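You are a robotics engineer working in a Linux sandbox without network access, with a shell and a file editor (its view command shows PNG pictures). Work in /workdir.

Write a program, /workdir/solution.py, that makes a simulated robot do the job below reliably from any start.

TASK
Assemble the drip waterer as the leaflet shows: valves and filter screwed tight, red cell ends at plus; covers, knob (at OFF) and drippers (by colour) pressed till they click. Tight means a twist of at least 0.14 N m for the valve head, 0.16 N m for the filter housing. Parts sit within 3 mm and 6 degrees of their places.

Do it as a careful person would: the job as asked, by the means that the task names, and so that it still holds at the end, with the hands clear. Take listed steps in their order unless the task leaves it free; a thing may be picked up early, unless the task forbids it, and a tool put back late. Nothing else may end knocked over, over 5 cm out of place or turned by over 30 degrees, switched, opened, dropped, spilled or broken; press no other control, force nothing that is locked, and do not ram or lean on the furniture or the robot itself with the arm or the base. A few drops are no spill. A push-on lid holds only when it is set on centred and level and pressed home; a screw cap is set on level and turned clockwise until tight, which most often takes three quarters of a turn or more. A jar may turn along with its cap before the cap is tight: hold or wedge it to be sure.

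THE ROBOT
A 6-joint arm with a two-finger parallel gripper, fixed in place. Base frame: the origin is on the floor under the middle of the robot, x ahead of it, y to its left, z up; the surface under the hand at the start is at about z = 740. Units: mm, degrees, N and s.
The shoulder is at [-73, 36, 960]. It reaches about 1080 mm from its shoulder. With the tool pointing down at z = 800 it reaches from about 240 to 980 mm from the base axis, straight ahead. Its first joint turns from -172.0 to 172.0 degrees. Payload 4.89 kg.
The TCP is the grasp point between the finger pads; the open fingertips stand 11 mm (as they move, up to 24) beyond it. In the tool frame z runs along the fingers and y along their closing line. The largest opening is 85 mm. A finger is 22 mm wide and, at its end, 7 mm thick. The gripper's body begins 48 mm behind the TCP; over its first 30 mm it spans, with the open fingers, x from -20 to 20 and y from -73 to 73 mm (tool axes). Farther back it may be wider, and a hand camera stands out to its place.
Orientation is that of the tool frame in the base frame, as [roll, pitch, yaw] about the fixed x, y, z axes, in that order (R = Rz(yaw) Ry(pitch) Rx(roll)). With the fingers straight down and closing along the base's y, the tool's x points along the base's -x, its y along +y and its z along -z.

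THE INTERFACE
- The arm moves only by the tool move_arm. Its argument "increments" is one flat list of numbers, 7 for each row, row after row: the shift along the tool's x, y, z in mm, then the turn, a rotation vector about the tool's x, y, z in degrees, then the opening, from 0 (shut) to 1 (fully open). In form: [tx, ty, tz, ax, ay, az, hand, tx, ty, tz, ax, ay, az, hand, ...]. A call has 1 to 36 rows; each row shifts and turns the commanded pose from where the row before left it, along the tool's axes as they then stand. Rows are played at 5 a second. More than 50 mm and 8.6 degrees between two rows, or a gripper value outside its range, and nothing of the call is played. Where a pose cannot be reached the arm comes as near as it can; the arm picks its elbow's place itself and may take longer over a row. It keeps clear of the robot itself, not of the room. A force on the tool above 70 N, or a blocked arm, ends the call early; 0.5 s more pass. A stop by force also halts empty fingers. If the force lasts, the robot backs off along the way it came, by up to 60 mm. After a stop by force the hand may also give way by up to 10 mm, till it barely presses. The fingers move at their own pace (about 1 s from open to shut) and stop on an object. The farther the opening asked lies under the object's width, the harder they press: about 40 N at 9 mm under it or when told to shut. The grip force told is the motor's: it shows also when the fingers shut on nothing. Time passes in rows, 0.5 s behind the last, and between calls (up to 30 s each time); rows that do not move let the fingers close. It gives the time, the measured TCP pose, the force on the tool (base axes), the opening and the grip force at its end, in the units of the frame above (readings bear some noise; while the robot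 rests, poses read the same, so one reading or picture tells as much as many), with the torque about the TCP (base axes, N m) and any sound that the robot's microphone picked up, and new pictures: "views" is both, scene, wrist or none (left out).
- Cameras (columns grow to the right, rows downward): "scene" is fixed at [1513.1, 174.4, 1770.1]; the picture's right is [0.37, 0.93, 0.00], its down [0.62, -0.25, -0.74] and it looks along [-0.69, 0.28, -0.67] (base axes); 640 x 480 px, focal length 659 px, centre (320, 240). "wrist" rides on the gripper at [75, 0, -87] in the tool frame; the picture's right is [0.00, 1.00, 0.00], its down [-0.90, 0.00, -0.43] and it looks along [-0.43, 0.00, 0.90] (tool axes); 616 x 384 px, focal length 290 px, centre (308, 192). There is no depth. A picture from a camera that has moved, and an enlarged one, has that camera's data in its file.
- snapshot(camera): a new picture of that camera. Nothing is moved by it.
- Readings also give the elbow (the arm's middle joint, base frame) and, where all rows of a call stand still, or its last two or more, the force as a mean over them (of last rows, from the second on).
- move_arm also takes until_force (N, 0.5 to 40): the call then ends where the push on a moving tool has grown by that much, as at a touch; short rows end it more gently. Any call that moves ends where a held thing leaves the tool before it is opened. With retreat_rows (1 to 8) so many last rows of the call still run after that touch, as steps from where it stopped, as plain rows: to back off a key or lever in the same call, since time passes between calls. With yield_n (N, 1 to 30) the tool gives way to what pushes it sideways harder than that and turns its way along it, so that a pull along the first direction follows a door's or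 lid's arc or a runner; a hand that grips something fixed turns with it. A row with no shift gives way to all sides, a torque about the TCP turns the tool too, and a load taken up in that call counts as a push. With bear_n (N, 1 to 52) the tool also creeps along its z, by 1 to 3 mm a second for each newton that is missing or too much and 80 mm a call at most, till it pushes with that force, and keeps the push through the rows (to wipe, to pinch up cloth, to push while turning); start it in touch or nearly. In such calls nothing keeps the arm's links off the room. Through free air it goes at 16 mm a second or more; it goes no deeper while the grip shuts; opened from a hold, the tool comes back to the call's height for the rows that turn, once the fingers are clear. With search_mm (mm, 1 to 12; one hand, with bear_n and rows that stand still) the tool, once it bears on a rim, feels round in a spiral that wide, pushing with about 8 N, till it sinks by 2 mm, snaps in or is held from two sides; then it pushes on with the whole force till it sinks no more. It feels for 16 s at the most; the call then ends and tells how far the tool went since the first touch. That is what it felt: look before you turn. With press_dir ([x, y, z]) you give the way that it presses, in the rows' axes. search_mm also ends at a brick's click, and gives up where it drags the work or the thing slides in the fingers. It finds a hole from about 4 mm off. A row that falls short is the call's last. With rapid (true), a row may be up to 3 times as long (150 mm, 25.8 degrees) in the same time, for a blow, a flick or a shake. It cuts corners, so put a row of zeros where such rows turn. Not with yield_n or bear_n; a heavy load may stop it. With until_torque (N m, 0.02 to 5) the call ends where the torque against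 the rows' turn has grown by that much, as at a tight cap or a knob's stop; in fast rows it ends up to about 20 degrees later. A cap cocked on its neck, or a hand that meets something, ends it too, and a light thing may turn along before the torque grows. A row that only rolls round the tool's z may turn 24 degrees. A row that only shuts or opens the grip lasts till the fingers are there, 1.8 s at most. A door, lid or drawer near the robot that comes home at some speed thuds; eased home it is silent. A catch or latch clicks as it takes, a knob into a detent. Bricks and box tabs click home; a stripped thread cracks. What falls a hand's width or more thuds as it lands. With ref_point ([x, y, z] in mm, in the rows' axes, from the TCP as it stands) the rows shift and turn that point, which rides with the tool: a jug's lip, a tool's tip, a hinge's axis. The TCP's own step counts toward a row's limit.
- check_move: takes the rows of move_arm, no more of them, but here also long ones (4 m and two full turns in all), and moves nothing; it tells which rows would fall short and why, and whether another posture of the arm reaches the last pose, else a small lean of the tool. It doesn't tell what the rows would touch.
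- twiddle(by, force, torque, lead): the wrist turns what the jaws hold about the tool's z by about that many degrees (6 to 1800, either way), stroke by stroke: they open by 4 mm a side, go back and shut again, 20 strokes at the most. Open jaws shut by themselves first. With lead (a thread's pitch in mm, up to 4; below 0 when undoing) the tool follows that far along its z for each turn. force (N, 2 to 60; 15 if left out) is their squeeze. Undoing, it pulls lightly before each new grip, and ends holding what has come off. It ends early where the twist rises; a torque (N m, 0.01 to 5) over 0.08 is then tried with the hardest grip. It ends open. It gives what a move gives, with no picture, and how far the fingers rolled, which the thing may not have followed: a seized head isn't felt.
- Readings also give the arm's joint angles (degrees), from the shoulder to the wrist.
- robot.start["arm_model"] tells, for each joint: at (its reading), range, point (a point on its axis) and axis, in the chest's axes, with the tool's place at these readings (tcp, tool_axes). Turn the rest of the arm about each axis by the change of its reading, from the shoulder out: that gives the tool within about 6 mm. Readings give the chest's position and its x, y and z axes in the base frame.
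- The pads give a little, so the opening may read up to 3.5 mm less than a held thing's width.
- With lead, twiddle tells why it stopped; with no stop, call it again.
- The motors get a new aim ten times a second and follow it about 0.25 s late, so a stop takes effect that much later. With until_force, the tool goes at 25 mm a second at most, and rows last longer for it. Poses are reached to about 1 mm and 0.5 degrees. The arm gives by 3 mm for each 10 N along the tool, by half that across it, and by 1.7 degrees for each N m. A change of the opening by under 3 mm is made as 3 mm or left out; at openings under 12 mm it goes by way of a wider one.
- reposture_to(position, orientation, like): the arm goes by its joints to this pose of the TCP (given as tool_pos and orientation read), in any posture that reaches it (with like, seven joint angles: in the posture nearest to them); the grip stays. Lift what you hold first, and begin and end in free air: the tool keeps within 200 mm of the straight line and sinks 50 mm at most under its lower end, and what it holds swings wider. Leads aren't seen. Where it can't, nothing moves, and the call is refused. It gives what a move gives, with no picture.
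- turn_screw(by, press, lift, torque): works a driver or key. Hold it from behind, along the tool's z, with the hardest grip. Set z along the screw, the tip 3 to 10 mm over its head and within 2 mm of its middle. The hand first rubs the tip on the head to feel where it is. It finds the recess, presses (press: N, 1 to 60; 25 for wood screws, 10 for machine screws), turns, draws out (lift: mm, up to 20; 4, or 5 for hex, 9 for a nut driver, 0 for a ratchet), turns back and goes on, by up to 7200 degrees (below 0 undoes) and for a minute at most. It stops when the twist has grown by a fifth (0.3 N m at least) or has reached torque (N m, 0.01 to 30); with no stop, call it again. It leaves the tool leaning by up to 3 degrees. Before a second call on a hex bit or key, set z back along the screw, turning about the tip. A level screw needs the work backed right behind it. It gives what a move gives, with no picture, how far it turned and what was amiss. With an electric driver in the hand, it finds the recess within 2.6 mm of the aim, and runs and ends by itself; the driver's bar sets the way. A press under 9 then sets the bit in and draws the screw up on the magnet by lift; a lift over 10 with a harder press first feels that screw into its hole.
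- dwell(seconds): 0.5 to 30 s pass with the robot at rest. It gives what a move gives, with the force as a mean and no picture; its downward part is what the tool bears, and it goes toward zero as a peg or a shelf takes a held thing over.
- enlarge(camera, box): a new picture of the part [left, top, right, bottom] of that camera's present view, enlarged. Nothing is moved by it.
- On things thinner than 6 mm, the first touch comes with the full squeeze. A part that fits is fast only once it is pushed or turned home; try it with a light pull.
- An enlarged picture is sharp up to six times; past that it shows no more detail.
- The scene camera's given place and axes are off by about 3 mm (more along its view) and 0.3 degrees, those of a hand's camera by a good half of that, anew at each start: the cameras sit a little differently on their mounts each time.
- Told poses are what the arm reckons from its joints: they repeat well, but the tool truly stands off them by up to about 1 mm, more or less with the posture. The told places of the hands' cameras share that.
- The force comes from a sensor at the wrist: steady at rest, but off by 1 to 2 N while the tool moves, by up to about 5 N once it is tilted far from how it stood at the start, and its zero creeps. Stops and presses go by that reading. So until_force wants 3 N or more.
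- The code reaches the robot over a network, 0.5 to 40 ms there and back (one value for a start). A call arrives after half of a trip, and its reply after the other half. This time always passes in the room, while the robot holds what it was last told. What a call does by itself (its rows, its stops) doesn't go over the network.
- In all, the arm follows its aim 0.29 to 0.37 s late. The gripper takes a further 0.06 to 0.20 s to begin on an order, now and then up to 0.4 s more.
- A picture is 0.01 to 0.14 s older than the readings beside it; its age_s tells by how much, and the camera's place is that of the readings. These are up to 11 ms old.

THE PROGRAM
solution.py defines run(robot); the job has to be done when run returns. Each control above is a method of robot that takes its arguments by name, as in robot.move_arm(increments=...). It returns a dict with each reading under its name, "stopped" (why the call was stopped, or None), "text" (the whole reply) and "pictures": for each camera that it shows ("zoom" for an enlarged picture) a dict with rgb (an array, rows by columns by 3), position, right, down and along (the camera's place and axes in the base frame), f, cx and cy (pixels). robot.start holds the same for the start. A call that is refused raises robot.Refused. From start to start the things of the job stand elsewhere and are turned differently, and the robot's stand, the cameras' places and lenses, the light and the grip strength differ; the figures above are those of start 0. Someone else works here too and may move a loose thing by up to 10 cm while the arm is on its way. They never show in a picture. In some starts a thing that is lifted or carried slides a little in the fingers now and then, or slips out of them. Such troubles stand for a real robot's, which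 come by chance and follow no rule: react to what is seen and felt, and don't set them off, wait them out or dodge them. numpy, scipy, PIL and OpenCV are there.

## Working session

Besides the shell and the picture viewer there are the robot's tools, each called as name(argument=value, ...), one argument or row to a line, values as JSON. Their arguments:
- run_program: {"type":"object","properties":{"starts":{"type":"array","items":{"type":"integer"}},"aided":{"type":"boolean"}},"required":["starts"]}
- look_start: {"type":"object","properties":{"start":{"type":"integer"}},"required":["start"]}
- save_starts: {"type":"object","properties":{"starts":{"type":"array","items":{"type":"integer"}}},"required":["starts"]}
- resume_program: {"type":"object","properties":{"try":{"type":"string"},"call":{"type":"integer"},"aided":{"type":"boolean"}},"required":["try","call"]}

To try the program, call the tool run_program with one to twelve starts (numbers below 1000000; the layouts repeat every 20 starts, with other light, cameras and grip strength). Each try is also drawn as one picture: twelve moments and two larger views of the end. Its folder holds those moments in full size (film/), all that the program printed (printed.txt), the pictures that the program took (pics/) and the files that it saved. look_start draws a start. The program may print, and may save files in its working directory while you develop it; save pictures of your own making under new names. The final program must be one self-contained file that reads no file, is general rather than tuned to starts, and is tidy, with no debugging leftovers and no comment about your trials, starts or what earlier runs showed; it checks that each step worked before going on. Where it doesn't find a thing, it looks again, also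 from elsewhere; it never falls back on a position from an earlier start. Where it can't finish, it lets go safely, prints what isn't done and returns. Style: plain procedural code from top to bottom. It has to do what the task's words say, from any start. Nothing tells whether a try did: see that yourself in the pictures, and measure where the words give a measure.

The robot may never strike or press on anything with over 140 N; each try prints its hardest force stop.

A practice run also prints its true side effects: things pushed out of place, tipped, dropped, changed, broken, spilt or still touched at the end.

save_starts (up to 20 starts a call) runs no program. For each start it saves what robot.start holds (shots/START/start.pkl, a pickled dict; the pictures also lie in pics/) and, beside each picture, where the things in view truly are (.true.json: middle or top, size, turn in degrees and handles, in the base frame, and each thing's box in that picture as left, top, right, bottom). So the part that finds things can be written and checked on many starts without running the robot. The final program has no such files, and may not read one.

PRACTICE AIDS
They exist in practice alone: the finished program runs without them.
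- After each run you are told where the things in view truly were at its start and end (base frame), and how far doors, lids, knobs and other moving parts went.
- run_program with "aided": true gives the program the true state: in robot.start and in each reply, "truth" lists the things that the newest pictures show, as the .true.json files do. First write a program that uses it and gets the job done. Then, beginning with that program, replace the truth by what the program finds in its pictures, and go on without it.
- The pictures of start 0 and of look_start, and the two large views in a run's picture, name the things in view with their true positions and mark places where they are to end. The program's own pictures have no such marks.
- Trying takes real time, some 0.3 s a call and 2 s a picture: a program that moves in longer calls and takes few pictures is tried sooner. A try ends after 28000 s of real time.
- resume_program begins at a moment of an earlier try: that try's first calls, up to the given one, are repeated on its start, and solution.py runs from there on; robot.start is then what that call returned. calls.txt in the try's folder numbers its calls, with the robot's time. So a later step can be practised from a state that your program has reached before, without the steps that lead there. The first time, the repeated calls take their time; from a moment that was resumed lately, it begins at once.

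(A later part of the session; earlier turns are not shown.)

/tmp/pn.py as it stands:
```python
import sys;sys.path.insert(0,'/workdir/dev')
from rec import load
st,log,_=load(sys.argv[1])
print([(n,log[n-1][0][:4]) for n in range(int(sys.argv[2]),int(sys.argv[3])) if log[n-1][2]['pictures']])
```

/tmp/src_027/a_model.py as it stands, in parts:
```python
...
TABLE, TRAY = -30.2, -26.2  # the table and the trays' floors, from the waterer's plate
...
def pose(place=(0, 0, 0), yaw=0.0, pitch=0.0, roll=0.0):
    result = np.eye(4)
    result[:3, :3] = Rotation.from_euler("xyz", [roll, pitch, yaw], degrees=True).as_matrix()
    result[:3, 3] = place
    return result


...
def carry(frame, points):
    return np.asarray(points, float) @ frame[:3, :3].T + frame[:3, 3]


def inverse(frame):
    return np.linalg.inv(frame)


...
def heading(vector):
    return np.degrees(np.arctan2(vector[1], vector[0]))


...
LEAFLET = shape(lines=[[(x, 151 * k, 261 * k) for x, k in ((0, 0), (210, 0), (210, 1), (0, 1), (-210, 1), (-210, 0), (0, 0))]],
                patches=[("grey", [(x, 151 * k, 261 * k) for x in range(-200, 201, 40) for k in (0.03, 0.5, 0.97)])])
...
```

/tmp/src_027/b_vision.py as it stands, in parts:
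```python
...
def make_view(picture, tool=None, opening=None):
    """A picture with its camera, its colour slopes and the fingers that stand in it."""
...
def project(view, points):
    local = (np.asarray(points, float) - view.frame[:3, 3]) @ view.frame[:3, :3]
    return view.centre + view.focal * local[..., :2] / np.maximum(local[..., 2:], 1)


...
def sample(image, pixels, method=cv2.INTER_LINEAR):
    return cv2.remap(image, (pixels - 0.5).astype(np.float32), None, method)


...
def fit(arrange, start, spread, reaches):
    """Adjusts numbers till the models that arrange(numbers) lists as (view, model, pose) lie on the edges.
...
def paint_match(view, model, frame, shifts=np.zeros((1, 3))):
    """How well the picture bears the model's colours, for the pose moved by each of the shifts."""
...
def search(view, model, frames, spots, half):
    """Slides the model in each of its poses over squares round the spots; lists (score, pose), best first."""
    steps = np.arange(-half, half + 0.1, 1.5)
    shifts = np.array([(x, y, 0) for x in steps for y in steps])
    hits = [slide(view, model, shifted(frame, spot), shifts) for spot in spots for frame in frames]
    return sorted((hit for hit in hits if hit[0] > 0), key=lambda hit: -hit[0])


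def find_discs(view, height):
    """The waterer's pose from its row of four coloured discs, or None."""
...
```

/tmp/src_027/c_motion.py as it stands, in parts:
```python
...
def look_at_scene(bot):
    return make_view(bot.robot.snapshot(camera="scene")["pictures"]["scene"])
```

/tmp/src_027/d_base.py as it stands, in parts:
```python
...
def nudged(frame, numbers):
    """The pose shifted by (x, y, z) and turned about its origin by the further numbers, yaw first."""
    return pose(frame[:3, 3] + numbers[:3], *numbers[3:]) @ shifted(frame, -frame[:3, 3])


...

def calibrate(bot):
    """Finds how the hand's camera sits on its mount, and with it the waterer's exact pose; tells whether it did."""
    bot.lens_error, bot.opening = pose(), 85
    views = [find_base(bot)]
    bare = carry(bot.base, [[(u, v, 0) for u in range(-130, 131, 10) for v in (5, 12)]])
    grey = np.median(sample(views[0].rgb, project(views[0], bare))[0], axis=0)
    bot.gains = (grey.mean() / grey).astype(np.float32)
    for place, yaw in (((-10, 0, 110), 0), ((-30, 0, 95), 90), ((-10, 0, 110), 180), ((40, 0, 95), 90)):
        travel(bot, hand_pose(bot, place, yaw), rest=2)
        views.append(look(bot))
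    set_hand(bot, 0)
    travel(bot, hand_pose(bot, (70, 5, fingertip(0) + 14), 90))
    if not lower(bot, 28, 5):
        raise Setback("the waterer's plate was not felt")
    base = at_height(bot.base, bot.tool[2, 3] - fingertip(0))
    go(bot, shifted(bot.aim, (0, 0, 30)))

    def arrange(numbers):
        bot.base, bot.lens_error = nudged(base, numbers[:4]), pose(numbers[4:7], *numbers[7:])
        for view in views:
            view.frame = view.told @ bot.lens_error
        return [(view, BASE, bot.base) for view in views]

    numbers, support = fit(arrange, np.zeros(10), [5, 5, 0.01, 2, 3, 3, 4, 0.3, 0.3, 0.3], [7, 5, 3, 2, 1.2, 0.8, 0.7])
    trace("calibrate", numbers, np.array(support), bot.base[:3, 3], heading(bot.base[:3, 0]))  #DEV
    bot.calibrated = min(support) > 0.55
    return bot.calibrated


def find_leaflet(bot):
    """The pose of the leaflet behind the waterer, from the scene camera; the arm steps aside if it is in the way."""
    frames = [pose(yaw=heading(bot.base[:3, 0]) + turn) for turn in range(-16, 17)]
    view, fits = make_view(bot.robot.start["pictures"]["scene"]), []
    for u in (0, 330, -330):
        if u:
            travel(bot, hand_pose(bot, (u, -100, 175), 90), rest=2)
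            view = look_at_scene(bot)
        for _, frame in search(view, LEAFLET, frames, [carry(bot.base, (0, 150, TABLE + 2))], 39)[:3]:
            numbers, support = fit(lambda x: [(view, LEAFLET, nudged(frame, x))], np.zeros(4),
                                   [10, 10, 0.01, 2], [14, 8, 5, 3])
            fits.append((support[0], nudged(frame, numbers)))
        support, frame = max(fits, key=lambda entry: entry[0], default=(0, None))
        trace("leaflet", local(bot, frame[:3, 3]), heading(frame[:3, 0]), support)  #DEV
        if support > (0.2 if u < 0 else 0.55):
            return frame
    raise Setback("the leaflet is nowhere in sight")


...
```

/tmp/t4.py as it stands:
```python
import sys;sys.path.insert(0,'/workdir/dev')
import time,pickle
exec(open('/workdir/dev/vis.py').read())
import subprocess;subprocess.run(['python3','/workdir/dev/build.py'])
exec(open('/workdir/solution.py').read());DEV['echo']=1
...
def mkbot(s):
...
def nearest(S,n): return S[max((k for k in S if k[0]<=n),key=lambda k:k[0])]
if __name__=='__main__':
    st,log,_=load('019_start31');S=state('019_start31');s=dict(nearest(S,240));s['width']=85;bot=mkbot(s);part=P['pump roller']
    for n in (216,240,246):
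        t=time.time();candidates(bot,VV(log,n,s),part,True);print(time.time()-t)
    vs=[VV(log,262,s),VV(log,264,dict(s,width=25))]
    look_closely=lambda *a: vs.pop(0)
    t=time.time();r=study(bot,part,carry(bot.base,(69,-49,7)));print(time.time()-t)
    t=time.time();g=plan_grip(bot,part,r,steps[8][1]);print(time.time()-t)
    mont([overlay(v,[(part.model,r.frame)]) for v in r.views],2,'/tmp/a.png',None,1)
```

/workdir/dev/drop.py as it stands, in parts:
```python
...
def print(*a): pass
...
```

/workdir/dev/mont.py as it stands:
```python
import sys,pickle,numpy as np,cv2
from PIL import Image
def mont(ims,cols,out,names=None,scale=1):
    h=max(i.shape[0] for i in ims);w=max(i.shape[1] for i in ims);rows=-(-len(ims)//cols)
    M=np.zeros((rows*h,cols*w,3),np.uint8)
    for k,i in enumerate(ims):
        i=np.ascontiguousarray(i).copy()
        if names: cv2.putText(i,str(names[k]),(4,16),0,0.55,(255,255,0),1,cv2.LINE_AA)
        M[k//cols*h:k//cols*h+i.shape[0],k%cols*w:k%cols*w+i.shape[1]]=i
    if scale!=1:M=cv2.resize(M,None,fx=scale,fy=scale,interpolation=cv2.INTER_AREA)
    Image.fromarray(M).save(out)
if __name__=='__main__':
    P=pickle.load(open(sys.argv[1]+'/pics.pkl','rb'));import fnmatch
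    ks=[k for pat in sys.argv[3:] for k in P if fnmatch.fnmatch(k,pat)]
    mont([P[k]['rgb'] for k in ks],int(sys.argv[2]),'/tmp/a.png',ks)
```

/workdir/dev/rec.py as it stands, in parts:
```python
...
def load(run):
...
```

```bash
cd /workdir && cat src/e_parts.py; cat dev/build.py
```

```text
# --------------------------------------------------------- finding a part


def floors(bot, place):
    """The heights that the surface under a place may have: the plate's, or the table's and a tray's."""
    u, v, _ = local(bot, place)
    return bot.base[2, 3] + np.array([0] if abs(u + 2) < 145 and abs(v - 2) < 90 else [TABLE, TRAY])


def near(place, others):
    """How many of the others lie at that place."""
    return sum(np.linalg.norm((place - other)[:2]) < 12 for other in others)


def is_free(bot, part, frame):
    """Whether a part seen here is a loose one: in the working area, not fitted and no drawing on the leaflet."""
    place = carry(frame, part.middle)
    u, v, _ = local(bot, place)
    fitted = any(model is part.model and np.hypot(u - seat[0, 3], v - seat[1, 3]) < 12 for model, seat in bot.fitted)
    return not fitted and abs(u) < 470 and -290 < v < 260 and leaflet_gap(bot, place) > 14


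def ground(bot, points, floor):
    """How high the waterer and its fitted parts stand under the points; elsewhere the floor given."""
    places, heights = local(bot, points), np.full(len(points), floor)
    for model, seat in [(RELIEF, pose())] + bot.fitted:
        if seat[2, 2] < 0.5:
            model, seat = shape(blocks=[((-25, -7, 0), (25, 7, 7))]), pose(seat[:3, 3])
        flat, base = places[:, :2] - seat[:2, 3], bot.base[2, 3] + seat[2, 3]
        for x, y, _, top, radius in model.drums:
            heights = np.where(np.hypot(*(flat - (x, y)).T) < radius + 1, np.maximum(heights, base + top), heights)
        for low, high in model.blocks:
            over = ((flat > low[:2] - 1) & (flat < high[:2] + 1)).all(1)
            heights = np.where(over, np.maximum(heights, base + high[2]), heights)
    return heights


def credibility(bot, part, frame):
    """How well a part could rest so (0 to 1): not sunk into the table or the plate, nor afloat above everything."""
    points = carry(frame, part.model.points)
    u, v, z = local(bot, points).T
    sunk = np.maximum(np.min([145 - abs(u + 2), 90 - abs(v - 2), -z], axis=0), TABLE - z).max()
    afloat = (points[:, 2] - ground(bot, points, bot.base[2, 3] + TRAY)).min()
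    return ramp(sunk, 5, 2) * (1 - 0.3 * ramp(afloat, 3, 14))


def postures(part, step):
    """The ways that a part may come to lie, each with its middle over the origin and its lowest point at 0."""
    frames = []
    for tilt in range(0, 91 if part.reversible else 181, step):
        count = max(round(360 * np.sin(np.radians(tilt)) / step), 1)
        for yaw in np.arange(count) * 360 / count:
            for spin in range(0, 180, step) if part.symmetry == "box" else [0]:
                frame = pose(yaw=yaw, pitch=tilt) @ pose(yaw=spin)
                lowest = carry(frame, part.model.points)[:, 2].min()
                frames.append(shifted(frame, -np.r_[carry(frame, part.middle)[:2], lowest]))
    return frames


def in_stance(part, frame):
    """Whether a part stands or lies as it does in its seat."""
    return abs(frame[2, 2] - part.stance[2, 2]) < 1e-4


def levelled(part, frame):
    """The nearest pose in which a part has its usual stance."""
    result = pose(yaw=heading(frame[:3, 2 if part.symmetry == "rod" else 0])) @ part.stance
    return shifted(result, carry(frame, part.middle) - carry(result, part.middle))


def settle(bot, views, part, frame, drop, reaches, level=True):
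    """Fits a part to the views, level or free to tilt; tells how well it then agrees with each of them."""
    spread = [3, 3, drop, 6] + ([] if level else [10, 10])
    numbers, support = fit(lambda x: [(view, part.model, nudged(frame, x)) for view in views],
                           np.zeros(len(spread)), spread, reaches)
    frame = nudged(frame, numbers)
    for index, view in enumerate(views):
        points = carry(frame, outline(view, part.model, frame)[0])
        points = points[~hidden(view, points, [(part.model, frame)])]
        support[index] *= min(in_sight(view, points, []).sum() / (0.85 * len(points) + 1), 1) ** 2
    return Record(frame=frame, place=carry(frame, part.middle), paint=paint_match(views[0], part.model, frame)[0],
                  support=np.array(support) * credibility(bot, part, frame), views=views)


def merit(sighting):
    return sighting.support.mean() * sighting.paint


def look_around(bot, u, v):
    """A wide view from above that place."""
    move(bot, at_height(bot.aim, max(bot.aim[2, 3], bot.base[2, 3] + HEADROOM + 25)),
         hand_pose(bot, (u, v, 175), 90), rest=2)
    return look(bot)


def candidates(bot, view, part, frames):
    """The likeliest sightings in a wide view of a part that has one of those poses."""
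    under = on_level(view, view.centre, bot.base[2, 3] + TRAY)[0]
    spots = np.array([under + (x, y, 0) for x in range(-270, 271, 45) for y in range(-270, 271, 45)])
    spots[:, 2] = [floors(bot, spot).mean() for spot in spots]
    rays = spots - view.frame[:3, 3]
    steep = np.linalg.norm(rays[:, :2], axis=1) < -1.2 * rays[:, 2]
    inside = (abs(project(view, spots) - view.size / 2) < view.size / 2 + 25).all(1)
    sightings = []
    for score, frame in search(view, part.model, frames, spots[steep & inside], 22.5):
        if score < 0.1 or len(sightings) == 12:
            break
        if is_free(bot, part, frame) and not near(carry(frame, part.middle), [other.place for other in sightings]):
            sightings.append(settle(bot, [view], part, frame, 2, [2.5, 1.5, 1], in_stance(part, frame)))
    sightings.sort(key=merit, reverse=True)
    trace("candidates", *[np.r_[local(bot, r.place).round(), r.support, r.paint] for r in sightings[:6]])  #DEV
    return [sighting for sighting in sightings if sighting.support[0] > 0.25 and merit(sighting) > 0.14]


def changes(bot, part, before, after):
    """The places where two pictures from the same spot differ, the most striking first."""
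    kernel = np.ones((5, 5), np.uint8)
    earlier = before.rgb * np.median((after.rgb + 1) / (before.rgb + 1), axis=(0, 1))
    difference = np.maximum(after.rgb - cv2.dilate(earlier, kernel), cv2.erode(earlier, kernel) - after.rgb)
    size = part.radius * pixels_per_mm(after, bot.base[:3, 3])
    heat = cv2.GaussianBlur(ramp(difference.max(2), 6, 30), (0, 0), 0.5 * size)
    places = []
    for _ in range(8):
        _, peak, _, pixel = cv2.minMaxLoc(heat)
        cv2.circle(heat, pixel, int(1.8 * size), 0, -1)
        place = on_level(after, np.add(pixel, 0.5), bot.base[2, 3])[0]
        place = on_level(after, np.add(pixel, 0.5), floors(bot, place).mean() + part.width / 2)[0]
        if peak > 0.04 and is_free(bot, part, pose(place - part.middle)):
            places.append(place)
            trace("change", local(bot, place).round(), peak)  #DEV
    return places[:4]


def look_closely(bot, part, place, aside):
    u, v, _ = local(bot, place)
    spots = [hand_pose(bot, (u + aside, v - back, HEADROOM + 26), 90) for back in range(45, 300, 10)]
    travel(bot, next(spot for spot in spots if leaflet_gap(bot, carry(spot, underside(85))) > 25), rest=2)
    view = look(bot, place, part.radius + 36)
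    view.blockers += [body for body in fitted_bodies(bot) if body[0] not in (HOUSING, PUMP_COVER)]
    return view


def recognise(bot, part, place):
    """Looks for a part that rests in its usual stance near that place; None if it is not there."""
    view = look_closely(bot, part, place, 0)
    hits = [frame for floor in floors(bot, place)
            for _, frame in search(view, part.model, part.rests, [np.r_[place[:2], floor]], 15)[:3]]
    best = max((settle(bot, [view], part, frame, 0.5, [2.5, 1.5, 1, 0.7]) for frame in hits), key=merit, default=None)
    trace("recognise", *([local(bot, best.frame[:3, 3]), best.support, best.paint] if best else []))  #DEV
    return best if best and best.support[0] > 0.42 and best.paint > 0.45 else None


def study(bot, part, place):
    """Looks from two sides for a part that may lie any way, and on top of something; None if it is not there."""
    first = look_closely(bot, part, place, 0)
    u = local(bot, place)[0]
    second = look_closely(bot, part, place, np.copysign(65, u if 145 < abs(u) < 260 else -u))
    floor = floors(bot, place).mean()
    spot = on_level(first, project(first, place), floor + part.height / 2)[0]
    rated = []
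    flipped = [pose((0, 0, part.height), roll=180) @ rest for rest in part.rests if not part.reversible]
    anywhere = bot.base[2, 3] + np.arange(TABLE - 2, 32)
    for frames, count, heights, level in ((part.rests, 4, anywhere, True), (flipped, 4, floors(bot, place), True),
                                          (postures(part, 18), 16, anywhere, False)):
        for _, frame in search(first, part.model, frames, [np.r_[spot[:2], floor]], 21)[:count]:
            ray = first.frame[:3, 3] - carry(frame, part.middle)
            shifts = np.outer(heights - floor, ray / ray[2])
            shifts = shifts[[credibility(bot, part, shifted(frame, shift)) > 0 for shift in shifts]]
            if len(shifts):
                frame = slide(second, part.model, frame, shifts)[1]
                sighting = settle(bot, [first, second], part, frame, 4, [3, 2, 1.2, 0.8, 0.7], level)
                rated.append((sighting.support.mean() * min(sighting.paint + 0.4, 1) * (1.1 if level else 1), sighting))
    rated.sort(key=lambda entry: -entry[0])
    trace("study", *[np.r_[local(bot, carry(r.frame, part.middle)).round(), np.degrees(np.arccos(r.frame[2, 2].clip(-1, 1))).round(), heading(bot.base[:3, :3].T @ r.frame[:3, 2]).round(), r.support, r.paint] for _, r in rated[:3]])  #DEV
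    best = rated[0][1] if rated else None
    if best and abs(np.arccos(best.frame[2, 2].clip(-1, 1)) - np.arccos(part.stance[2, 2])) < np.radians(4):
        best = settle(bot, best.views, part, levelled(part, best.frame), 4, [1.2, 0.8, 0.7])
    return best if best and best.support.mean() > 0.45 and best.paint > 0.4 else None


def examine(bot, part, places):
    """Studies the places till the part is plainly at one of them; else gives the likeliest sighting, or None."""
    sightings, visited = [], []
    for place in places:
        sighting = None if near(place, visited) else study(bot, part, place)
        visited.append(place)
        if sighting and is_free(bot, part, sighting.frame):
            if sighting.support.min() > 0.66:
                return sighting
            if near(sighting.place, bot.doubted) < 2:
                sightings.append(sighting)
    return max(sightings, key=merit, default=None)


def overview(bot, part):
    """Pictures from both cameras with the hand over the part's tray, always from the same spot."""
    return [look_around(bot, 250 * part.side, 60), look_at_scene(bot)]


def find(bot, part):
    """Looks for a loose part: first for one that was let go, then on its tray, all round, and in any posture."""
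    set_hand(bot, 85)
    if bot.set_down is not None:
        sighting = examine(bot, part, [bot.set_down])
        if sighting:
            return sighting
    views = overview(bot, part)
    if bot.before and len(bot.doubted) < 4:
        sighting = examine(bot, part, [place for pair in zip(bot.before, views) for place in changes(bot, part, *pair)])
        if sighting:
            return sighting
    bot.before = bot.before or views
    own, other = 285 * part.side, -285 * part.side
    stations = [(own, -90), (0, 40), (1.2 * own, 170), (1.4 * own, 50), (1.4 * own, -90), (0, -110),
                (other, 60), (other, -90)]
    views = views[:1]
    while True:
        for candidate in candidates(bot, views[-1], part, part.rests)[:3]:
            if near(candidate.place, bot.doubted):
                sighting = examine(bot, part, [candidate.place])
            else:
                sighting = recognise(bot, part, candidate.place)
            if sighting and is_free(bot, part, sighting.frame):
                return sighting
        if not stations:
            break
        views.append(look_around(bot, *stations.pop(0)))
    frames = part.rests[::3] + postures(part, 45 if part.symmetry == "box" else 30)
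    leads = sorted((lead for view in views for lead in candidates(bot, view, part, frames)), key=merit, reverse=True)
    sighting = examine(bot, part, [lead.place for lead in leads[:16]])
    if not sighting:
        bot.doubted = []
        raise Setback("it is nowhere in sight")
    return sighting


# ---------------------------------------------------------- taking a part


def clutter(view, part, frame, grip):
    """How much there is to be seen where the open fingers would come down."""
    gap = grip.width / 2
    spots = np.array([(x, side * y, 0) for x in range(-13, 14, 2) for y in np.arange(gap + 3, gap + 32, 1.5)
                      for side in (-1, 1)])
    weights = np.where(abs(spots[:, 1]) < gap + 18, 1, 0.3)
    lowest = carry(frame, part.model.points)[:, 2].min()
    spots = carry(pose(np.r_[grip.tips[:2], lowest + 5], wrist_turn(grip.tool)), spots)
    seen = in_sight(view, spots, [(part.model, frame)])
    edges = np.linalg.norm(sample(view.maps["edges"], project(view, spots)[None])[0], axis=1)
    return np.average(np.where(seen, edges, 0.05), weights=weights)


def shape_grip(bot, part, frame, wish, endwise, shift):
    """The grip nearest to a wished attitude of the tool: across the part's axis, or endwise on its two ends.

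    It goes as deep as the known surroundings allow; its depth tells how far the fingertips pass the waist.
    """
    axis = frame[:3, 2]
    height, width = part.waists[-1 if axis[2] < -0.4 else 0]
    waist, across = carry(frame, (0, 0, height)), unit(wish[:3, 1] - (wish[:3, 1] @ axis) * axis)
    if endwise:
        waist, across, width = carry(frame, part.middle), axis, part.length
    elif part.symmetry == "box":
        across = frame[:3, 1]
    across = across * np.sign(across @ wish[:3, 1] + 1e-9)
    along = unit(wish[:3, 2] - (wish[:3, 2] @ across) * across)
    tool = pose(waist)
    tool[:3, :3] = np.column_stack([np.cross(across, along), across, along])
    tool = tool @ pose((shift, 0, part.depth - fingertip(width)))
    floor = np.clip(carry(frame, part.model.points)[:, 2].min(), *(bot.base[2, 3] + np.array([TABLE, TRAY])))
    points = carry(tool, np.vstack([underside(width + 10), underside(width)]))
    lift = max((ground(bot, points, floor) + 1 - points[:, 2]).max(), 0)
    tool = shifted(tool, (0, 0, lift))
    return Record(tool=tool, width=width, depth=part.depth - lift, tips=carry(tool, (0, 0, fingertip(width))),
                  way=(wish, endwise, shift))


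def righting(part, held):
    """The tool's lean for setting down a part that is held so, and how far it is then from its usual stance."""
    x, y, z = held[:3, 2]
    rod = part.symmetry == "rod"
    if abs(y) > 0.7:
        return 0, 0 if rod else 90
    slant = np.degrees(np.arctan2(x, -z))
    lean = np.clip(-slant, *LEANS)
    if not rod and abs(slant + lean) < 22:
        return lean, 0
    lean = np.clip(np.copysign(90, slant) - slant, *LEANS)
    return lean, abs(abs(slant + lean) - 90 * rod)


def plan_grip(bot, part, sighting, seat):
    """The best grip: with room for the fingers, within reach and, if possible, fit to go straight to the seat."""
    frame, turn = sighting.frame, heading(bot.base[:3, 0])
    way, _ = outward(bot, frame[:3, 3])
    swing = wrap(heading(seat[:3, 1]) + turn - heading(frame[:3, 1]))
    wariness, grips = 1 + 1.5 * near(sighting.place, [other.tips for other in bot.shunned]), []
    for yaw in range(-75, 256, 15):
        upright = pose(yaw=turn + yaw, roll=180)
        wishes = [upright] + [pose(yaw=turn + yaw, pitch=lean, roll=180) for lean in (LEANS[1], -LEANS[1])]
        wishes += [swung(upright, lean * np.cross(way, (0, 0, 1)), np.zeros(3)) for lean in (-20, -10, 10, 18, 26)]
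        for wish, endwise, shift in product(wishes, {False, abs(frame[2, 2]) < 0.6}, (0, -5, 5, -9, 9)):
            direct = in_stance(part, frame) and wish is upright and not endwise and not shift
            if direct and part.symmetry == "pointer":
                direct = -30 <= yaw <= 210 and -30 <= yaw + swing <= 210
            grip = shape_grip(bot, part, frame, wish, endwise, shift)
            if abs(wrap(heading(grip.tool[:3, 1]) - heading(upright[:3, 1]))) > 7.6 or abs(grip.tool[2, 1]) > 0.6 \
                    or grip.depth < 0.5 or outward(bot, carry(grip.tool, (0, 0, -250)))[1] > 5:
                continue
            room = leaflet_gap(bot, carry(grip.tool, underside(grip.width + 10)))
            if room < 8 or leaflet_gap(bot, forearm(bot, grip.tool)) < WRIST_ROOM:
                continue
            grip.direct = direct
            grip.cost = wariness * clutter(sighting.views[0], part, frame, grip) + max(30 - room, 0) / 150
            grip.cost += abs(yaw - 90) / 4000 + 0.1 / (grip.depth + 0.5)
            if not direct:
                grip.cost += 0.4 + righting(part, inverse(grip.tool) @ frame)[1] / 300
                grip.cost += abs(shift) / 200 + 0.3 * (1 + grip.tool[2, 2])
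            for other in bot.shunned:
                if np.linalg.norm(grip.tips - other.tips) < 20 and abs(grip.tool[:3, 1] @ other.tool[:3, 1]) > 0.8:
                    grip.cost += 0.3 + 0.5 * (np.linalg.norm(grip.tool[:3, 3] - other.tool[:3, 3]) < 4)
            grips.append(grip)
    if not grips:
        raise Setback("the fingers cannot get at it")
    best = min(grips, key=lambda grip: grip.cost)
    trace("plan", len(grips), best.direct, round(wrap(wrist_turn(best.tool) - turn)), round(np.degrees(np.arccos(-best.tool[2, 2].clip(-1, 1)))), best.way[1:], best.depth, best.cost)  #DEV
    return best


def take(bot, part, sighting, grip):
    """Looks once more from right above, closes the fingers on the part and lifts it."""
    frame = sighting.frame
    over = carry(frame, part.model.points)[:, 2].max() + 10 + hang(bot, grip.tool) - grip.tool[2, 3]
    bot.opening = min(grip.width + 10, 85)
    travel(bot, shifted(grip.tool, (0, 0, over)), rest=2)
    view = look(bot, sighting.place, part.radius + 10)
    closer = settle(bot, sighting.views + [view], part, frame, 3, [3, 2, 1.2, 0.8, 0.6], in_stance(part, frame))
    trace("closer", local(bot, closer.frame[:3, 3]), closer.support)  #DEV
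    if closer.support[-1] < 0.4 or np.linalg.norm(closer.place - sighting.place) > 5:
        raise Setback("it is no longer where it was seen")
    grip = shape_grip(bot, part, closer.frame, *grip.way)
    line_up(bot, shifted(grip.tool, (0, 0, over - 5)), (0, 0, 20))
    bot.shunned.append(grip)
    if lower(bot, bot.aim[2, 3] - grip.tool[2, 3], 5, stride=3):
        trace("met", bot.tool[2, 3] - grip.tool[2, 3])  #DEV
        if bot.tool[2, 3] - grip.tool[2, 3] > grip.depth - 0.5:
            raise Setback("the fingers met something")
        rise(bot, 0.7)
    set_hand(bot, 0)
    trace("grip", bot.width, bot.tool[:3, 3] - grip.tool[:3, 3], bot.reply["elbow"][2])  #DEV
    if abs(bot.width - grip.width) > 3.5:
        set_hand(bot, grip.width + 12)
        raise Setback("the grip missed")
    bot.shunned, bot.set_down = [], None
    bot.load = Record(part=part, held=inverse(bot.tool) @ closer.frame, source=bot.tool, width=bot.width)
    rise(bot, 12, stride=8)


def put_down(bot, goal):
    """Sets the load down, with the tool at about that pose, and lets go."""
    part, width = bot.load.part, bot.load.width
    travel(bot, shifted(goal, (0, 0, 14)), stride=25)
    lower(bot, 22, 3, stride=2)
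    check_load(bot)
    bot.set_down, bot.load = carry(bot.tool @ bot.load.held, part.middle), None
    rise(bot, 0)
    set_hand(bot, width + 10)
    rise(bot, part.length + 10, stride=15)


def set_aside(bot):
    """Sets the load on the spare place, turned as far toward its usual stance as the wrist allows."""
    part, held = bot.load.part, bot.load.held
    goal = hand_pose(bot, SPARE, 90 if abs(held[1, 2]) > 0.7 else 180, righting(part, held)[0])
    offset = carry(goal @ held, part.middle) - goal[:3, 3]
    trace("aside", righting(part, held))  #DEV
    put_down(bot, shifted(goal, (-offset[0], -offset[1], hang(bot, goal))))


def pick(bot, part, seat):
    """Finds a part and takes it with the hand upright; one that lies wrong or too far off is set aside first."""
    for _ in range(5):
        sighting = find(bot, part)
        bot.doubted.append(sighting.place)
        grip = plan_grip(bot, part, sighting, seat)
        take(bot, part, sighting, grip)
        bot.doubted.pop()
        if grip.direct:
            held = bot.load.held
            facing = heading(held[:3, 1]) + 90
            if part.symmetry != "pointer":
                facing = 0 if part.symmetry == "round" else 180 * round(facing / 180)
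            bot.load.held = pose(held[:3, 3] * (1, 0, 1), facing, roll=180) @ part.stance
            return
        set_aside(bot)
    raise Setback("it does not come to rest the right way up")


def look_in_hand(bot):
    """Measures how the load sits between the fingers, where it may have slid down."""
    part, held = bot.load.part, bot.load.held
    view = look(bot, carry(bot.tool @ held, part.middle), part.radius + 12)
    pivot = pose((0, 0, 18))

    def sitting(numbers):
        return pivot @ pose(numbers[:3], 0, numbers[3]) @ inverse(pivot) @ held @ pose(yaw=numbers[4])

    spread = [0.8, 0.2, 1, 1.5, 5 if part.symmetry == "pointer" else 0.001]
    fits = [fit(lambda x: [(view, part.model, view.tool @ sitting(x))], (0, 0, slid, 0, 0), spread, [2, 1.2, 0.8, 0.6])
            for slid in (0, 2, 4, 6, 8, 10, -2, -4)]
    numbers, support = max(fits, key=lambda entry: entry[1][0] - abs(entry[0][0]) / 15 - abs(entry[0][2]) / 80)
    trace("in hand", numbers, support, held[:3, 3])  #DEV
    result = sitting(numbers)
    if abs(numbers[3]) < 2.5:
        upright = sitting(numbers * (1, 1, 1, 0, 1))
        result = shifted(upright, carry(result, part.foot) - carry(upright, part.foot))
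    return result
import sys,glob,re,pickle,base64
src=''.join(open(f).read() for f in sorted(glob.glob('/workdir/src/*.py')))
if len(sys.argv)>1 and sys.argv[1]=='final':
    src=''.join(l for l in src.splitlines(True) if '#DEV' not in l)
else:
    opts=eval(sys.argv[1]) if len(sys.argv)>1 else {}
    if 'resume' in opts:
        run,n=opts.pop('resume');s=dict(pickle.load(open(f'/workdir/runs/{run}/states.pkl','rb'))[n,'==']);s.pop('args')
        opts['state']=base64.b64encode(pickle.dumps(s)).decode()
    if 'script' in opts: opts['script']=open(opts['script']).read()
    src+=open('/workdir/dev/harness.py').read()+'OPTS=%r\n'%opts
open('/workdir/solution.py','w').write(src)
```

```bash
cd /workdir && ls runs | tail -12; ls runs/027* | head -30; cat /tmp/lf5.py; cat dev/p.sh; cat dev/rec.py | head -40
```

```text
026_start67
026_start68
026_start69
026_start70
027_start67
027_start70
027_start75
027_start76
027_start81
027_start86
027_start88
027_start89
runs/027_start67:
calls.txt
film
film.png
pics
printed.txt
rec.pkl
solution.py
states.pkl
trace.txt

runs/027_start70:
calls.txt
film
film.png
pics
printed.txt
rec.pkl
solution.py
states.pkl
trace.txt

runs/027_start75:
calls.txt
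film
film.png
pics
printed.txt
rec.pkl
solution.py
exec(open('/tmp/t6.py').read().split("def cases")[0])
def one(d):
    st=pickle.load(open(d+'/start.pkl','rb'));bot=Record(robot=Record(start=st),base=find_discs(make_view(st['pictures']['scene']),770.2));DEV['log']=[]
    try: F=find_leaflet(bot)
    except Exception: pass
    return int(d.split('/')[-1])%20,re.findall(r'-?\d+\.?\d*',DEV['log'][0])[1:]
if __name__=='__main__':
    from multiprocessing import Pool
    with Pool(2) as p: R=p.map(one,sorted(glob.glob('/workdir/shots/*')))
    X=np.array([[k]+[float(t) for t in r] for k,r in R]);print('support',np.sort(X[:,5])[:12],'yaw',X[:,4].min(),X[:,4].max())
    print('dev',np.sort([np.abs(x[1:3]-np.median(X[X[:,0]==x[0],1:3],0)).max() for x in X])[-8:])
#!/bin/bash
# p.sh RUN from to [exclude]
awk -v a=$2 -v b=$3 '$1>=a && $1<=b' /workdir/runs/$1/trace.txt | grep -v "${4:-base_here}" | sed 's/  */ /g; s/\. / /g; s/\[ /[/g; s/np.float64//g' | cut -c1-${W:-150}
import pickle,glob,sys,numpy as np,json
from PIL import Image
sys.path.insert(0,'/workdir/dev')
from mont import mont
def load(run):
    run=glob.glob(f'/workdir/runs/{run}')[0]
    st,log,opts=pickle.load(open(run+'/rec.pkl','rb'))
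    fs=sorted((f for f in glob.glob(run+'/pics/*.png') if not f.split('/')[-1].startswith('000_')),key=lambda f:(int(f.split('/')[-1].split('_')[0]),f))
    n=sum(len(r['pictures']) for _,_,r in log);fs=fs[len(fs)-n:]
    for _,k,r in log:
        for c,p in r['pictures'].items():
            p['file']=fs.pop(0);assert c in p['file'],(c,p['file'])
    return st,log,opts
def pic(log,n):
    p=list(log[n-1][2]['pictures'].values())[0]
    if 'rgb' not in p:p['rgb']=np.array(Image.open(p['file']).convert('RGB'))
    return p
class End(BaseException):pass
class Replay:
    Refused=KeyError
    def __init__(s,st,log,stop=None):s.start=st;s.log=log;s.i=0;s.stop=stop or len(log)
    def __getattr__(s,n):
        def f(**k):
            if s.i>=s.stop:raise End()
            m,_,r=s.log[s.i];s.i+=1
            if m!=n: print('diverged at',s.i,m,n);raise End()
            if r['pictures']:pic(s.log,s.i)
            return r
        return f
if __name__=='__main__':
    ims=[];ns=[];cols=3;sc=1;gam=1
    for a in sys.argv[1:]:
        if a.startswith('c='):cols=int(a[2:])
        elif a.startswith('s='):sc=float(a[2:])
        elif a.startswith('g='):gam=float(a[2:])
        elif '_' in a: st,log,_=load(a);run=a
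        else: ims.append((255*(pic(log,int(a))['rgb']/255.)**gam).astype(np.uint8));ns.append(run[4:]+' '+a)
    mont(ims,cols,'/tmp/a.png',ns,sc)
```

```bash
cd /workdir && dev/p.sh 027_start70 0 45; python3 /tmp/pn.py 027_start70 0 45; cat /tmp/t6.py | head -20
```

```text
4 match_base 0.72 [-0.57 -0.13 -0.67 0.1 ] [0.98]
16 calibrate [-1.75 1.5 0 -0.08 1.35 -0.74 -0.12 0.15 0.19 -0.11] [0.98 0.94 0.99 0.98 0.94] [539.71 366.39 769.3 ] 135.49
16 leaflet [28.32 131.59 -28.2 ] 128.8 0.22
18 leaflet [21.31 130.19 -28.2 ] 129.21 0.3
20 leaflet [21.31 130.19 -28.2 ] 129.21 0.3
20 == filter screen 37.1
24 candidates [-347 109 -7 0.71 0.7 ] [-360 107 -8 0.22 0.6 ]
26 recognise [-345.99 109.5 -26.17] [0.91] 0.72
26 plan 818 True 45 0 (False, 0) 8 0.13
28 closer [-345.97 109.47 -26.3 ] [0.93 0.98]
31 grip 21.3 [-0.2 0.31 0.62] 1301.9
35 in hand [-0.2 0.17 0.07 -0.23 0 ] [0.95] [-0.04 0 47.1 ]
41 touch 6.44 [-0.05 -0.35 6.44] False
42 press 12 -0.36 False
43 press 22 -0.36 False
[(4, 'snap'), (6, 'snap'), (8, 'snap'), (10, 'snap'), (12, 'snap'), (18, 'snap'), (20, 'snap'), (23, 'snap'), (24, 'snap'), (26, 'enla'), (28, 'enla'), (34, 'snap'), (35, 'enla')]
exec(open('/tmp/t4.py').read().split("if __name__")[0])
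DEV['echo']=0
import re
NM={'filter screen':'screen','filter housing':'housing','valve head':'valve','pump roller':'roller','pump cover':'pump cover','cell':'r cell','cell cover':'cell cover','knob':'knob'}
def cases():
    out=[]
    for run in sorted(glob.glob('/workdir/runs/021_start5[3-7]')):
        run=run.split('/')[-1];name=None;seen=[]
        for l in open(f'/workdir/runs/{run}/trace.txt'):
            if ' == ' in l: name=' '.join(l.split()[2:-1]);seen=[]
            if ' study [' in l:
                x=np.array([float(t) for t in re.findall(r'-?\d+\.?\d*',l.split('study')[1].split(']')[0])])
                if any(np.linalg.norm(x[:2]-y[:2])<14 for y in seen) or len(seen)>5: continue
                seen.append(x);out.append((run,name,int(l.split()[0]),x))
    return out
def one(c):
    global look_closely
    run,name,n,x=c
    if run not in C: C.clear();C[run]=load(run)[1],state(run)
    log,S=C[run];s=dict(nearest(S,n));s['width']=85
```

View /workdir/runs/027_start70/pics/000_scene.png

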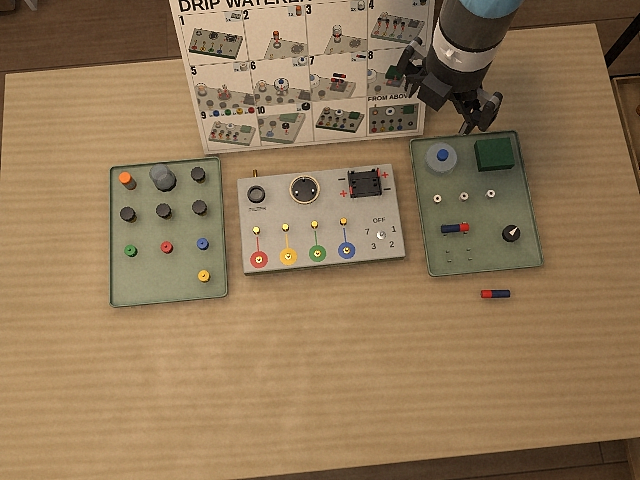

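```bash
cd /workdir && cat /tmp/t4.py | head -20; cat > /tmp/lf6.py <<'EOF'
exec(open('/tmp/t6.py').read().split("def cases")[0])
st,log,_=load('027_start70')
v=make_view(st['pictures']['scene'])
base=find_discs(v,770.2)
bare = carry(base, [[(u, vv, 0) for u in range(-130, 131, 10) for vv in (5, 12)]])
grey = np.median(sample(v.rgb, project(v, bare))[0], axis=0);print(grey)
pts=carry(base,[[(u,170,0) for u in range(-190,191,40)]]);print(sample(v.rgb,project(v,pts))[0].round())
for g in (np.ones(3,np.float32),(grey.mean()/grey).astype(np.float32)):
    v.maps=None;v.gains=g
    frames = [pose(yaw=heading(base[:3, 0]) + turn) for turn in range(-16, 17)]
    hits=search(v, LEAFLET, frames, [carry(base, (0, 150, TABLE + 2))], 39)
    for s,frame in hits[:3]:
        numbers, support = fit(lambda x: [(v, LEAFLET, nudged(frame, x))], np.zeros(4),[10, 10, 0.01, 2], [14, 8, 5, 3])
        f=nudged(frame,numbers);print(s,carry(inverse(base),f[:3,3]).round(),heading(f[:3,0]),support,paint_match(v,LEAFLET,f))
EOF
python3 /tmp/lf6.py
```

```text
import sys;sys.path.insert(0,'/workdir/dev')
import time,pickle
exec(open('/workdir/dev/vis.py').read())
import subprocess;subprocess.run(['python3','/workdir/dev/build.py'])
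exec(open('/workdir/solution.py').read());DEV['echo']=1
steps=leaflet_steps();P={p.name:p for p,_ in steps}
def mkbot(s):
    return Record(base=s['base'],shoulder=s['shoulder'],fitted=[(p.model,seat) for p,seat in steps[:s['k']]],shunned=[],leaflet=s.get('leaflet'),load=None,last_seen=None)
def nearest(S,n): return S[max((k for k in S if k[0]<=n),key=lambda k:k[0])]
if __name__=='__main__':
    st,log,_=load('019_start31');S=state('019_start31');s=dict(nearest(S,240));s['width']=85;bot=mkbot(s);part=P['pump roller']
    for n in (216,240,246):
        t=time.time();candidates(bot,VV(log,n,s),part,True);print(time.time()-t)
    vs=[VV(log,262,s),VV(log,264,dict(s,width=25))]
    look_closely=lambda *a: vs.pop(0)
    t=time.time();r=study(bot,part,carry(bot.base,(69,-49,7)));print(time.time()-t)
    t=time.time();g=plan_grip(bot,part,r,steps[8][1]);print(time.time()-t)
    mont([overlay(v,[(part.model,r.frame)]) for v in r.views],2,'/tmp/a.png',None,1)
[174.64 158.4  136.29]
[[110.  92.  69.]
 [112.  82.  73.]
 [194. 170. 142.]
 [152. 135. 109.]
 [139. 121.  97.]
 [183. 160. 135.]
 [ 53.  50.  39.]
 [180. 156. 130.]
 [ 84.  70.  49.]
 [ 85.  74.  59.]]
0.0008074143994522428 [ 24. 135. -28.] 128.49040811191122 [np.float64(0.2553191489361702)] [0.22]
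0.284449884988537 [ -2. 156. -28.] 135.09184164534497 [np.float64(0.8115942028985508)] [0.64]
0.2662353735448768 [ -2. 156. -28.] 135.09173866900585 [np.float64(0.8115942028985508)] [0.64]
0.21110808534561679 [ -2. 156. -28.] 135.09203679208957 [np.float64(0.8115942028985508)] [0.64]
```

```bash
cd /workdir && cat dev/ed.py; python3 - <<'EOF'
import sys;sys.path.insert(0,'/workdir/dev')
p='/workdir/src/d_base.py';s=open(p).read()
old='''    bare = carry(bot.base, [[(u, v, 0) for u in range(-130, 131, 10) for v in (5, 12)]])
    grey = np.median(sample(views[0].rgb, project(views[0], bare))[0], axis=0)
    bot.gains = (grey.mean() / grey).astype(np.float32)
'''
assert old in s
s=s.replace(old,'    bot.gains = white_balance(bot, views[0])\n')
s=s.replace('''def calibrate(bot):''','''def white_balance(bot, view):
    """The gains for red, green and blue that make the waterer's bare plate look grey in that view."""
    bare = carry(bot.base, [[(u, v, 0) for u in range(-130, 131, 10) for v in (5, 12)]])
    grey = np.median(sample(view.rgb, project(view, bare))[0], axis=0) + 1
    return (grey.mean() / grey).astype(np.float32)


def calibrate(bot):''')
old='''            view = look_at_scene(bot)
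        for _, frame'''
assert old in s
s=s.replace(old,'''            view = look_at_scene(bot)
        view.gains = white_balance(bot, view)
        for _, frame''')
s=s.replace("support > (0.2 if u < 0 else 0.55)","support > (0.2 if u < 0 else 0.5)")
open(p,'w').write(s)
EOF
python3 /tmp/lf5.py; dev/p.sh 027_start86 48 100; echo; dev/p.sh 027_start88 48 110
```

```text
def sub(f,a,b):
    f='/workdir/src/'+f;s=open(f).read();assert s.count(a)==1,(f,a,s.count(a));open(f,'w').write(s.replace(a,b))
def cut(f,a,b,new):
    f='/workdir/src/'+f;s=open(f).read();i=s.index(a);j=s.index(b,i) if b else len(s);open(f,'w').write(s[:i]+new+s[j:])
support [0.51 0.53 0.54 0.54 0.55 0.55 0.57 0.57 0.59 0.59 0.6  0.61] yaw 133.48 135.89
dev [5.83 5.84 5.92 5.97 6.2  7.01 7.36 8.28]
55 top press 25 -0.5 False
59 seated [-0.02 -0.03 -0.54 -0 ] [0.82] [0.62]
59 == filter housing 89.8
63 candidates [-282 119 -4 0.2 0.79] [-4 -29 24 0.18 0.86] [-130 72 24 0.18 0.79] [-58 -1 24 0.16 0.82] [-34 57 24 0.19 0.63] [-60 66 24 0.17 0.68]
65 candidates [-127 -29 25 0.08 0.9 ]
67 candidates [-22 61 25 0.27 0.99] [75 62 24 0.22 1 ] [13 -14 25 0.21 0.89] [53 -10 24 0.18 0.89] [-63 73 24 0.14 0.92] [-83 -28 25 0.15 0.83]
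69 recognise [-22.13 61.15 -0.07] [0.53] 0.82
69 plan 688 True 120 0 (False, 0) 8 0.26
71 closer [-22.47 60.44 -2.29] [0.52 0.21]
71 TROUBLE it is no longer where it was seen
76 change [-438 173 -9.] 0.34
76 change [-280 117 -9.] 0.29
76 change [-409 152 -9.] 0.19
80 study
84 study [-278 119 -4 0 0 0.72 0.64 0.83] [-278 119 -4 1 30 0.76 0.6 0.88] [-278 117 -3 162 -142 0.51 0.5 0.75]
88 study
88 plan 580 True 60 0 (False, 0) 8 0.1
90 closer [-277.66 118.8 -27.23] [0.7 0.67 0.74]
93 grip 37.7 [-0.3 0.55 0.03] 1287.9
97 in hand [-0.34 0.18 -0.38 -0.01 -0 ] [0.73] [-0.08 0 46.93]
100 touch 9.25 [-0 -0.31 9.25] False

51 seated [0.07 -0.05 -0.07 -0 ] [0.86] [0.63]
51 == filter housing 81.7
55 candidates [-269 101 -5 0.7 0.98] [-61 74 24 0.28 0.82] [-33 57 25 0.31 0.7 ] [-201 87 -4 0.18 0.84] [-7 -27 25 0.17 0.82] [-132 74 25 0.15 0.84]
57 recognise [-268.14 82.46 -30.2 ] [0.01] 0.36
59 recognise [-69.35 74.7 -0.01] [0.28] 0.8
61 recognise [-26.09 60.94 -0.02] [0.65] 0.81
61 plan 677 True 60 0 (False, 0) 8 0.23
63 closer [-25.37 60.49 -1.6 ] [0.65 0.26]
63 TROUBLE it is no longer where it was seen
68 change [-328 102 -9.] 0.88
68 change [-255 111 -9.] 0.42
68 change [-289 78 -9.] 0.11
68 change [-293 133 -9.] 0.1
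68 change [-370 73 -9.] 0.07
68 change [-335 142 -9.] 0.07
68 change [-242 66 -9.] 0.06
68 change [-323 90 -9.] 0.7
68 change [-254 88 -9.] 0.57
72 study [-331 101 -2 0 0 0.87 0.77 0.91] [-331 101 -3 2 17 0.78 0.69 0.88] [-330 100 3 16 47 0.69 0.44 1 ]
72 plan 792 True 135 0 (False, 0) 8 0.14
74 closer [-330.82 100.8 -27.25] [0.88 0.77 0.8 ]
77 grip 37.0 [0.32 -0.28 0.75] 1325.0
81 in hand [-0.33 -0.06 -0.1 0.21 0 ] [0.74] [-0.13 0 47.66]
84 touch 4.84 [0.33 -0.34 4.84] False
85 twiddle the twist at the wrist rose to the torque asked for 1028.0 8
89 seated [-0.01 0.05 -0.9 -0 ] [0.8] [1.]
89 == valve head 202.0
93 candidates [-203 97 -13 0.8 1 ] [-338 40 -13 0.88 0.75] [-207 32 -13 0.88 0.72] [-272 36 -14 0.85 0.71] [-37 69 14 0.34 0.64] [-188 118 -13 0.34 0.
95 recognise [-203.23 96.43 -30.24] [0.82] 0.86
95 plan 450 True -135 0 (False, 0) 8 0.14
97 closer [-203.53 97.2 -25.98] [0.84 0.8 ]
100 grip 26.1 [0.02 -0.39 -0.14] 1342.9
104 in hand [-0.34 -0.13 0.08 1.12 0 ] [0.81] [0.07 0 39.98]
106 touch 4.85 [-0.22 -0.23 4.85] False
107 twiddle None 1080.0 7
108 twiddle the twist at the wrist rose to the torque asked for 132.0 3
```

```bash
cd /workdir && python3 /tmp/pn.py 027_start86 58 90; python3 dev/rec.py c=2 s=1.2 027_start86 62 63 82 84
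```

```text
[(58, 'snap'), (59, 'enla'), (62, 'snap'), (63, 'snap'), (65, 'snap'), (67, 'snap'), (69, 'enla'), (71, 'enla'), (75, 'snap'), (76, 'snap'), (78, 'enla'), (80, 'enla'), (82, 'enla'), (84, 'enla'), (86, 'enla'), (88, 'enla')]
```

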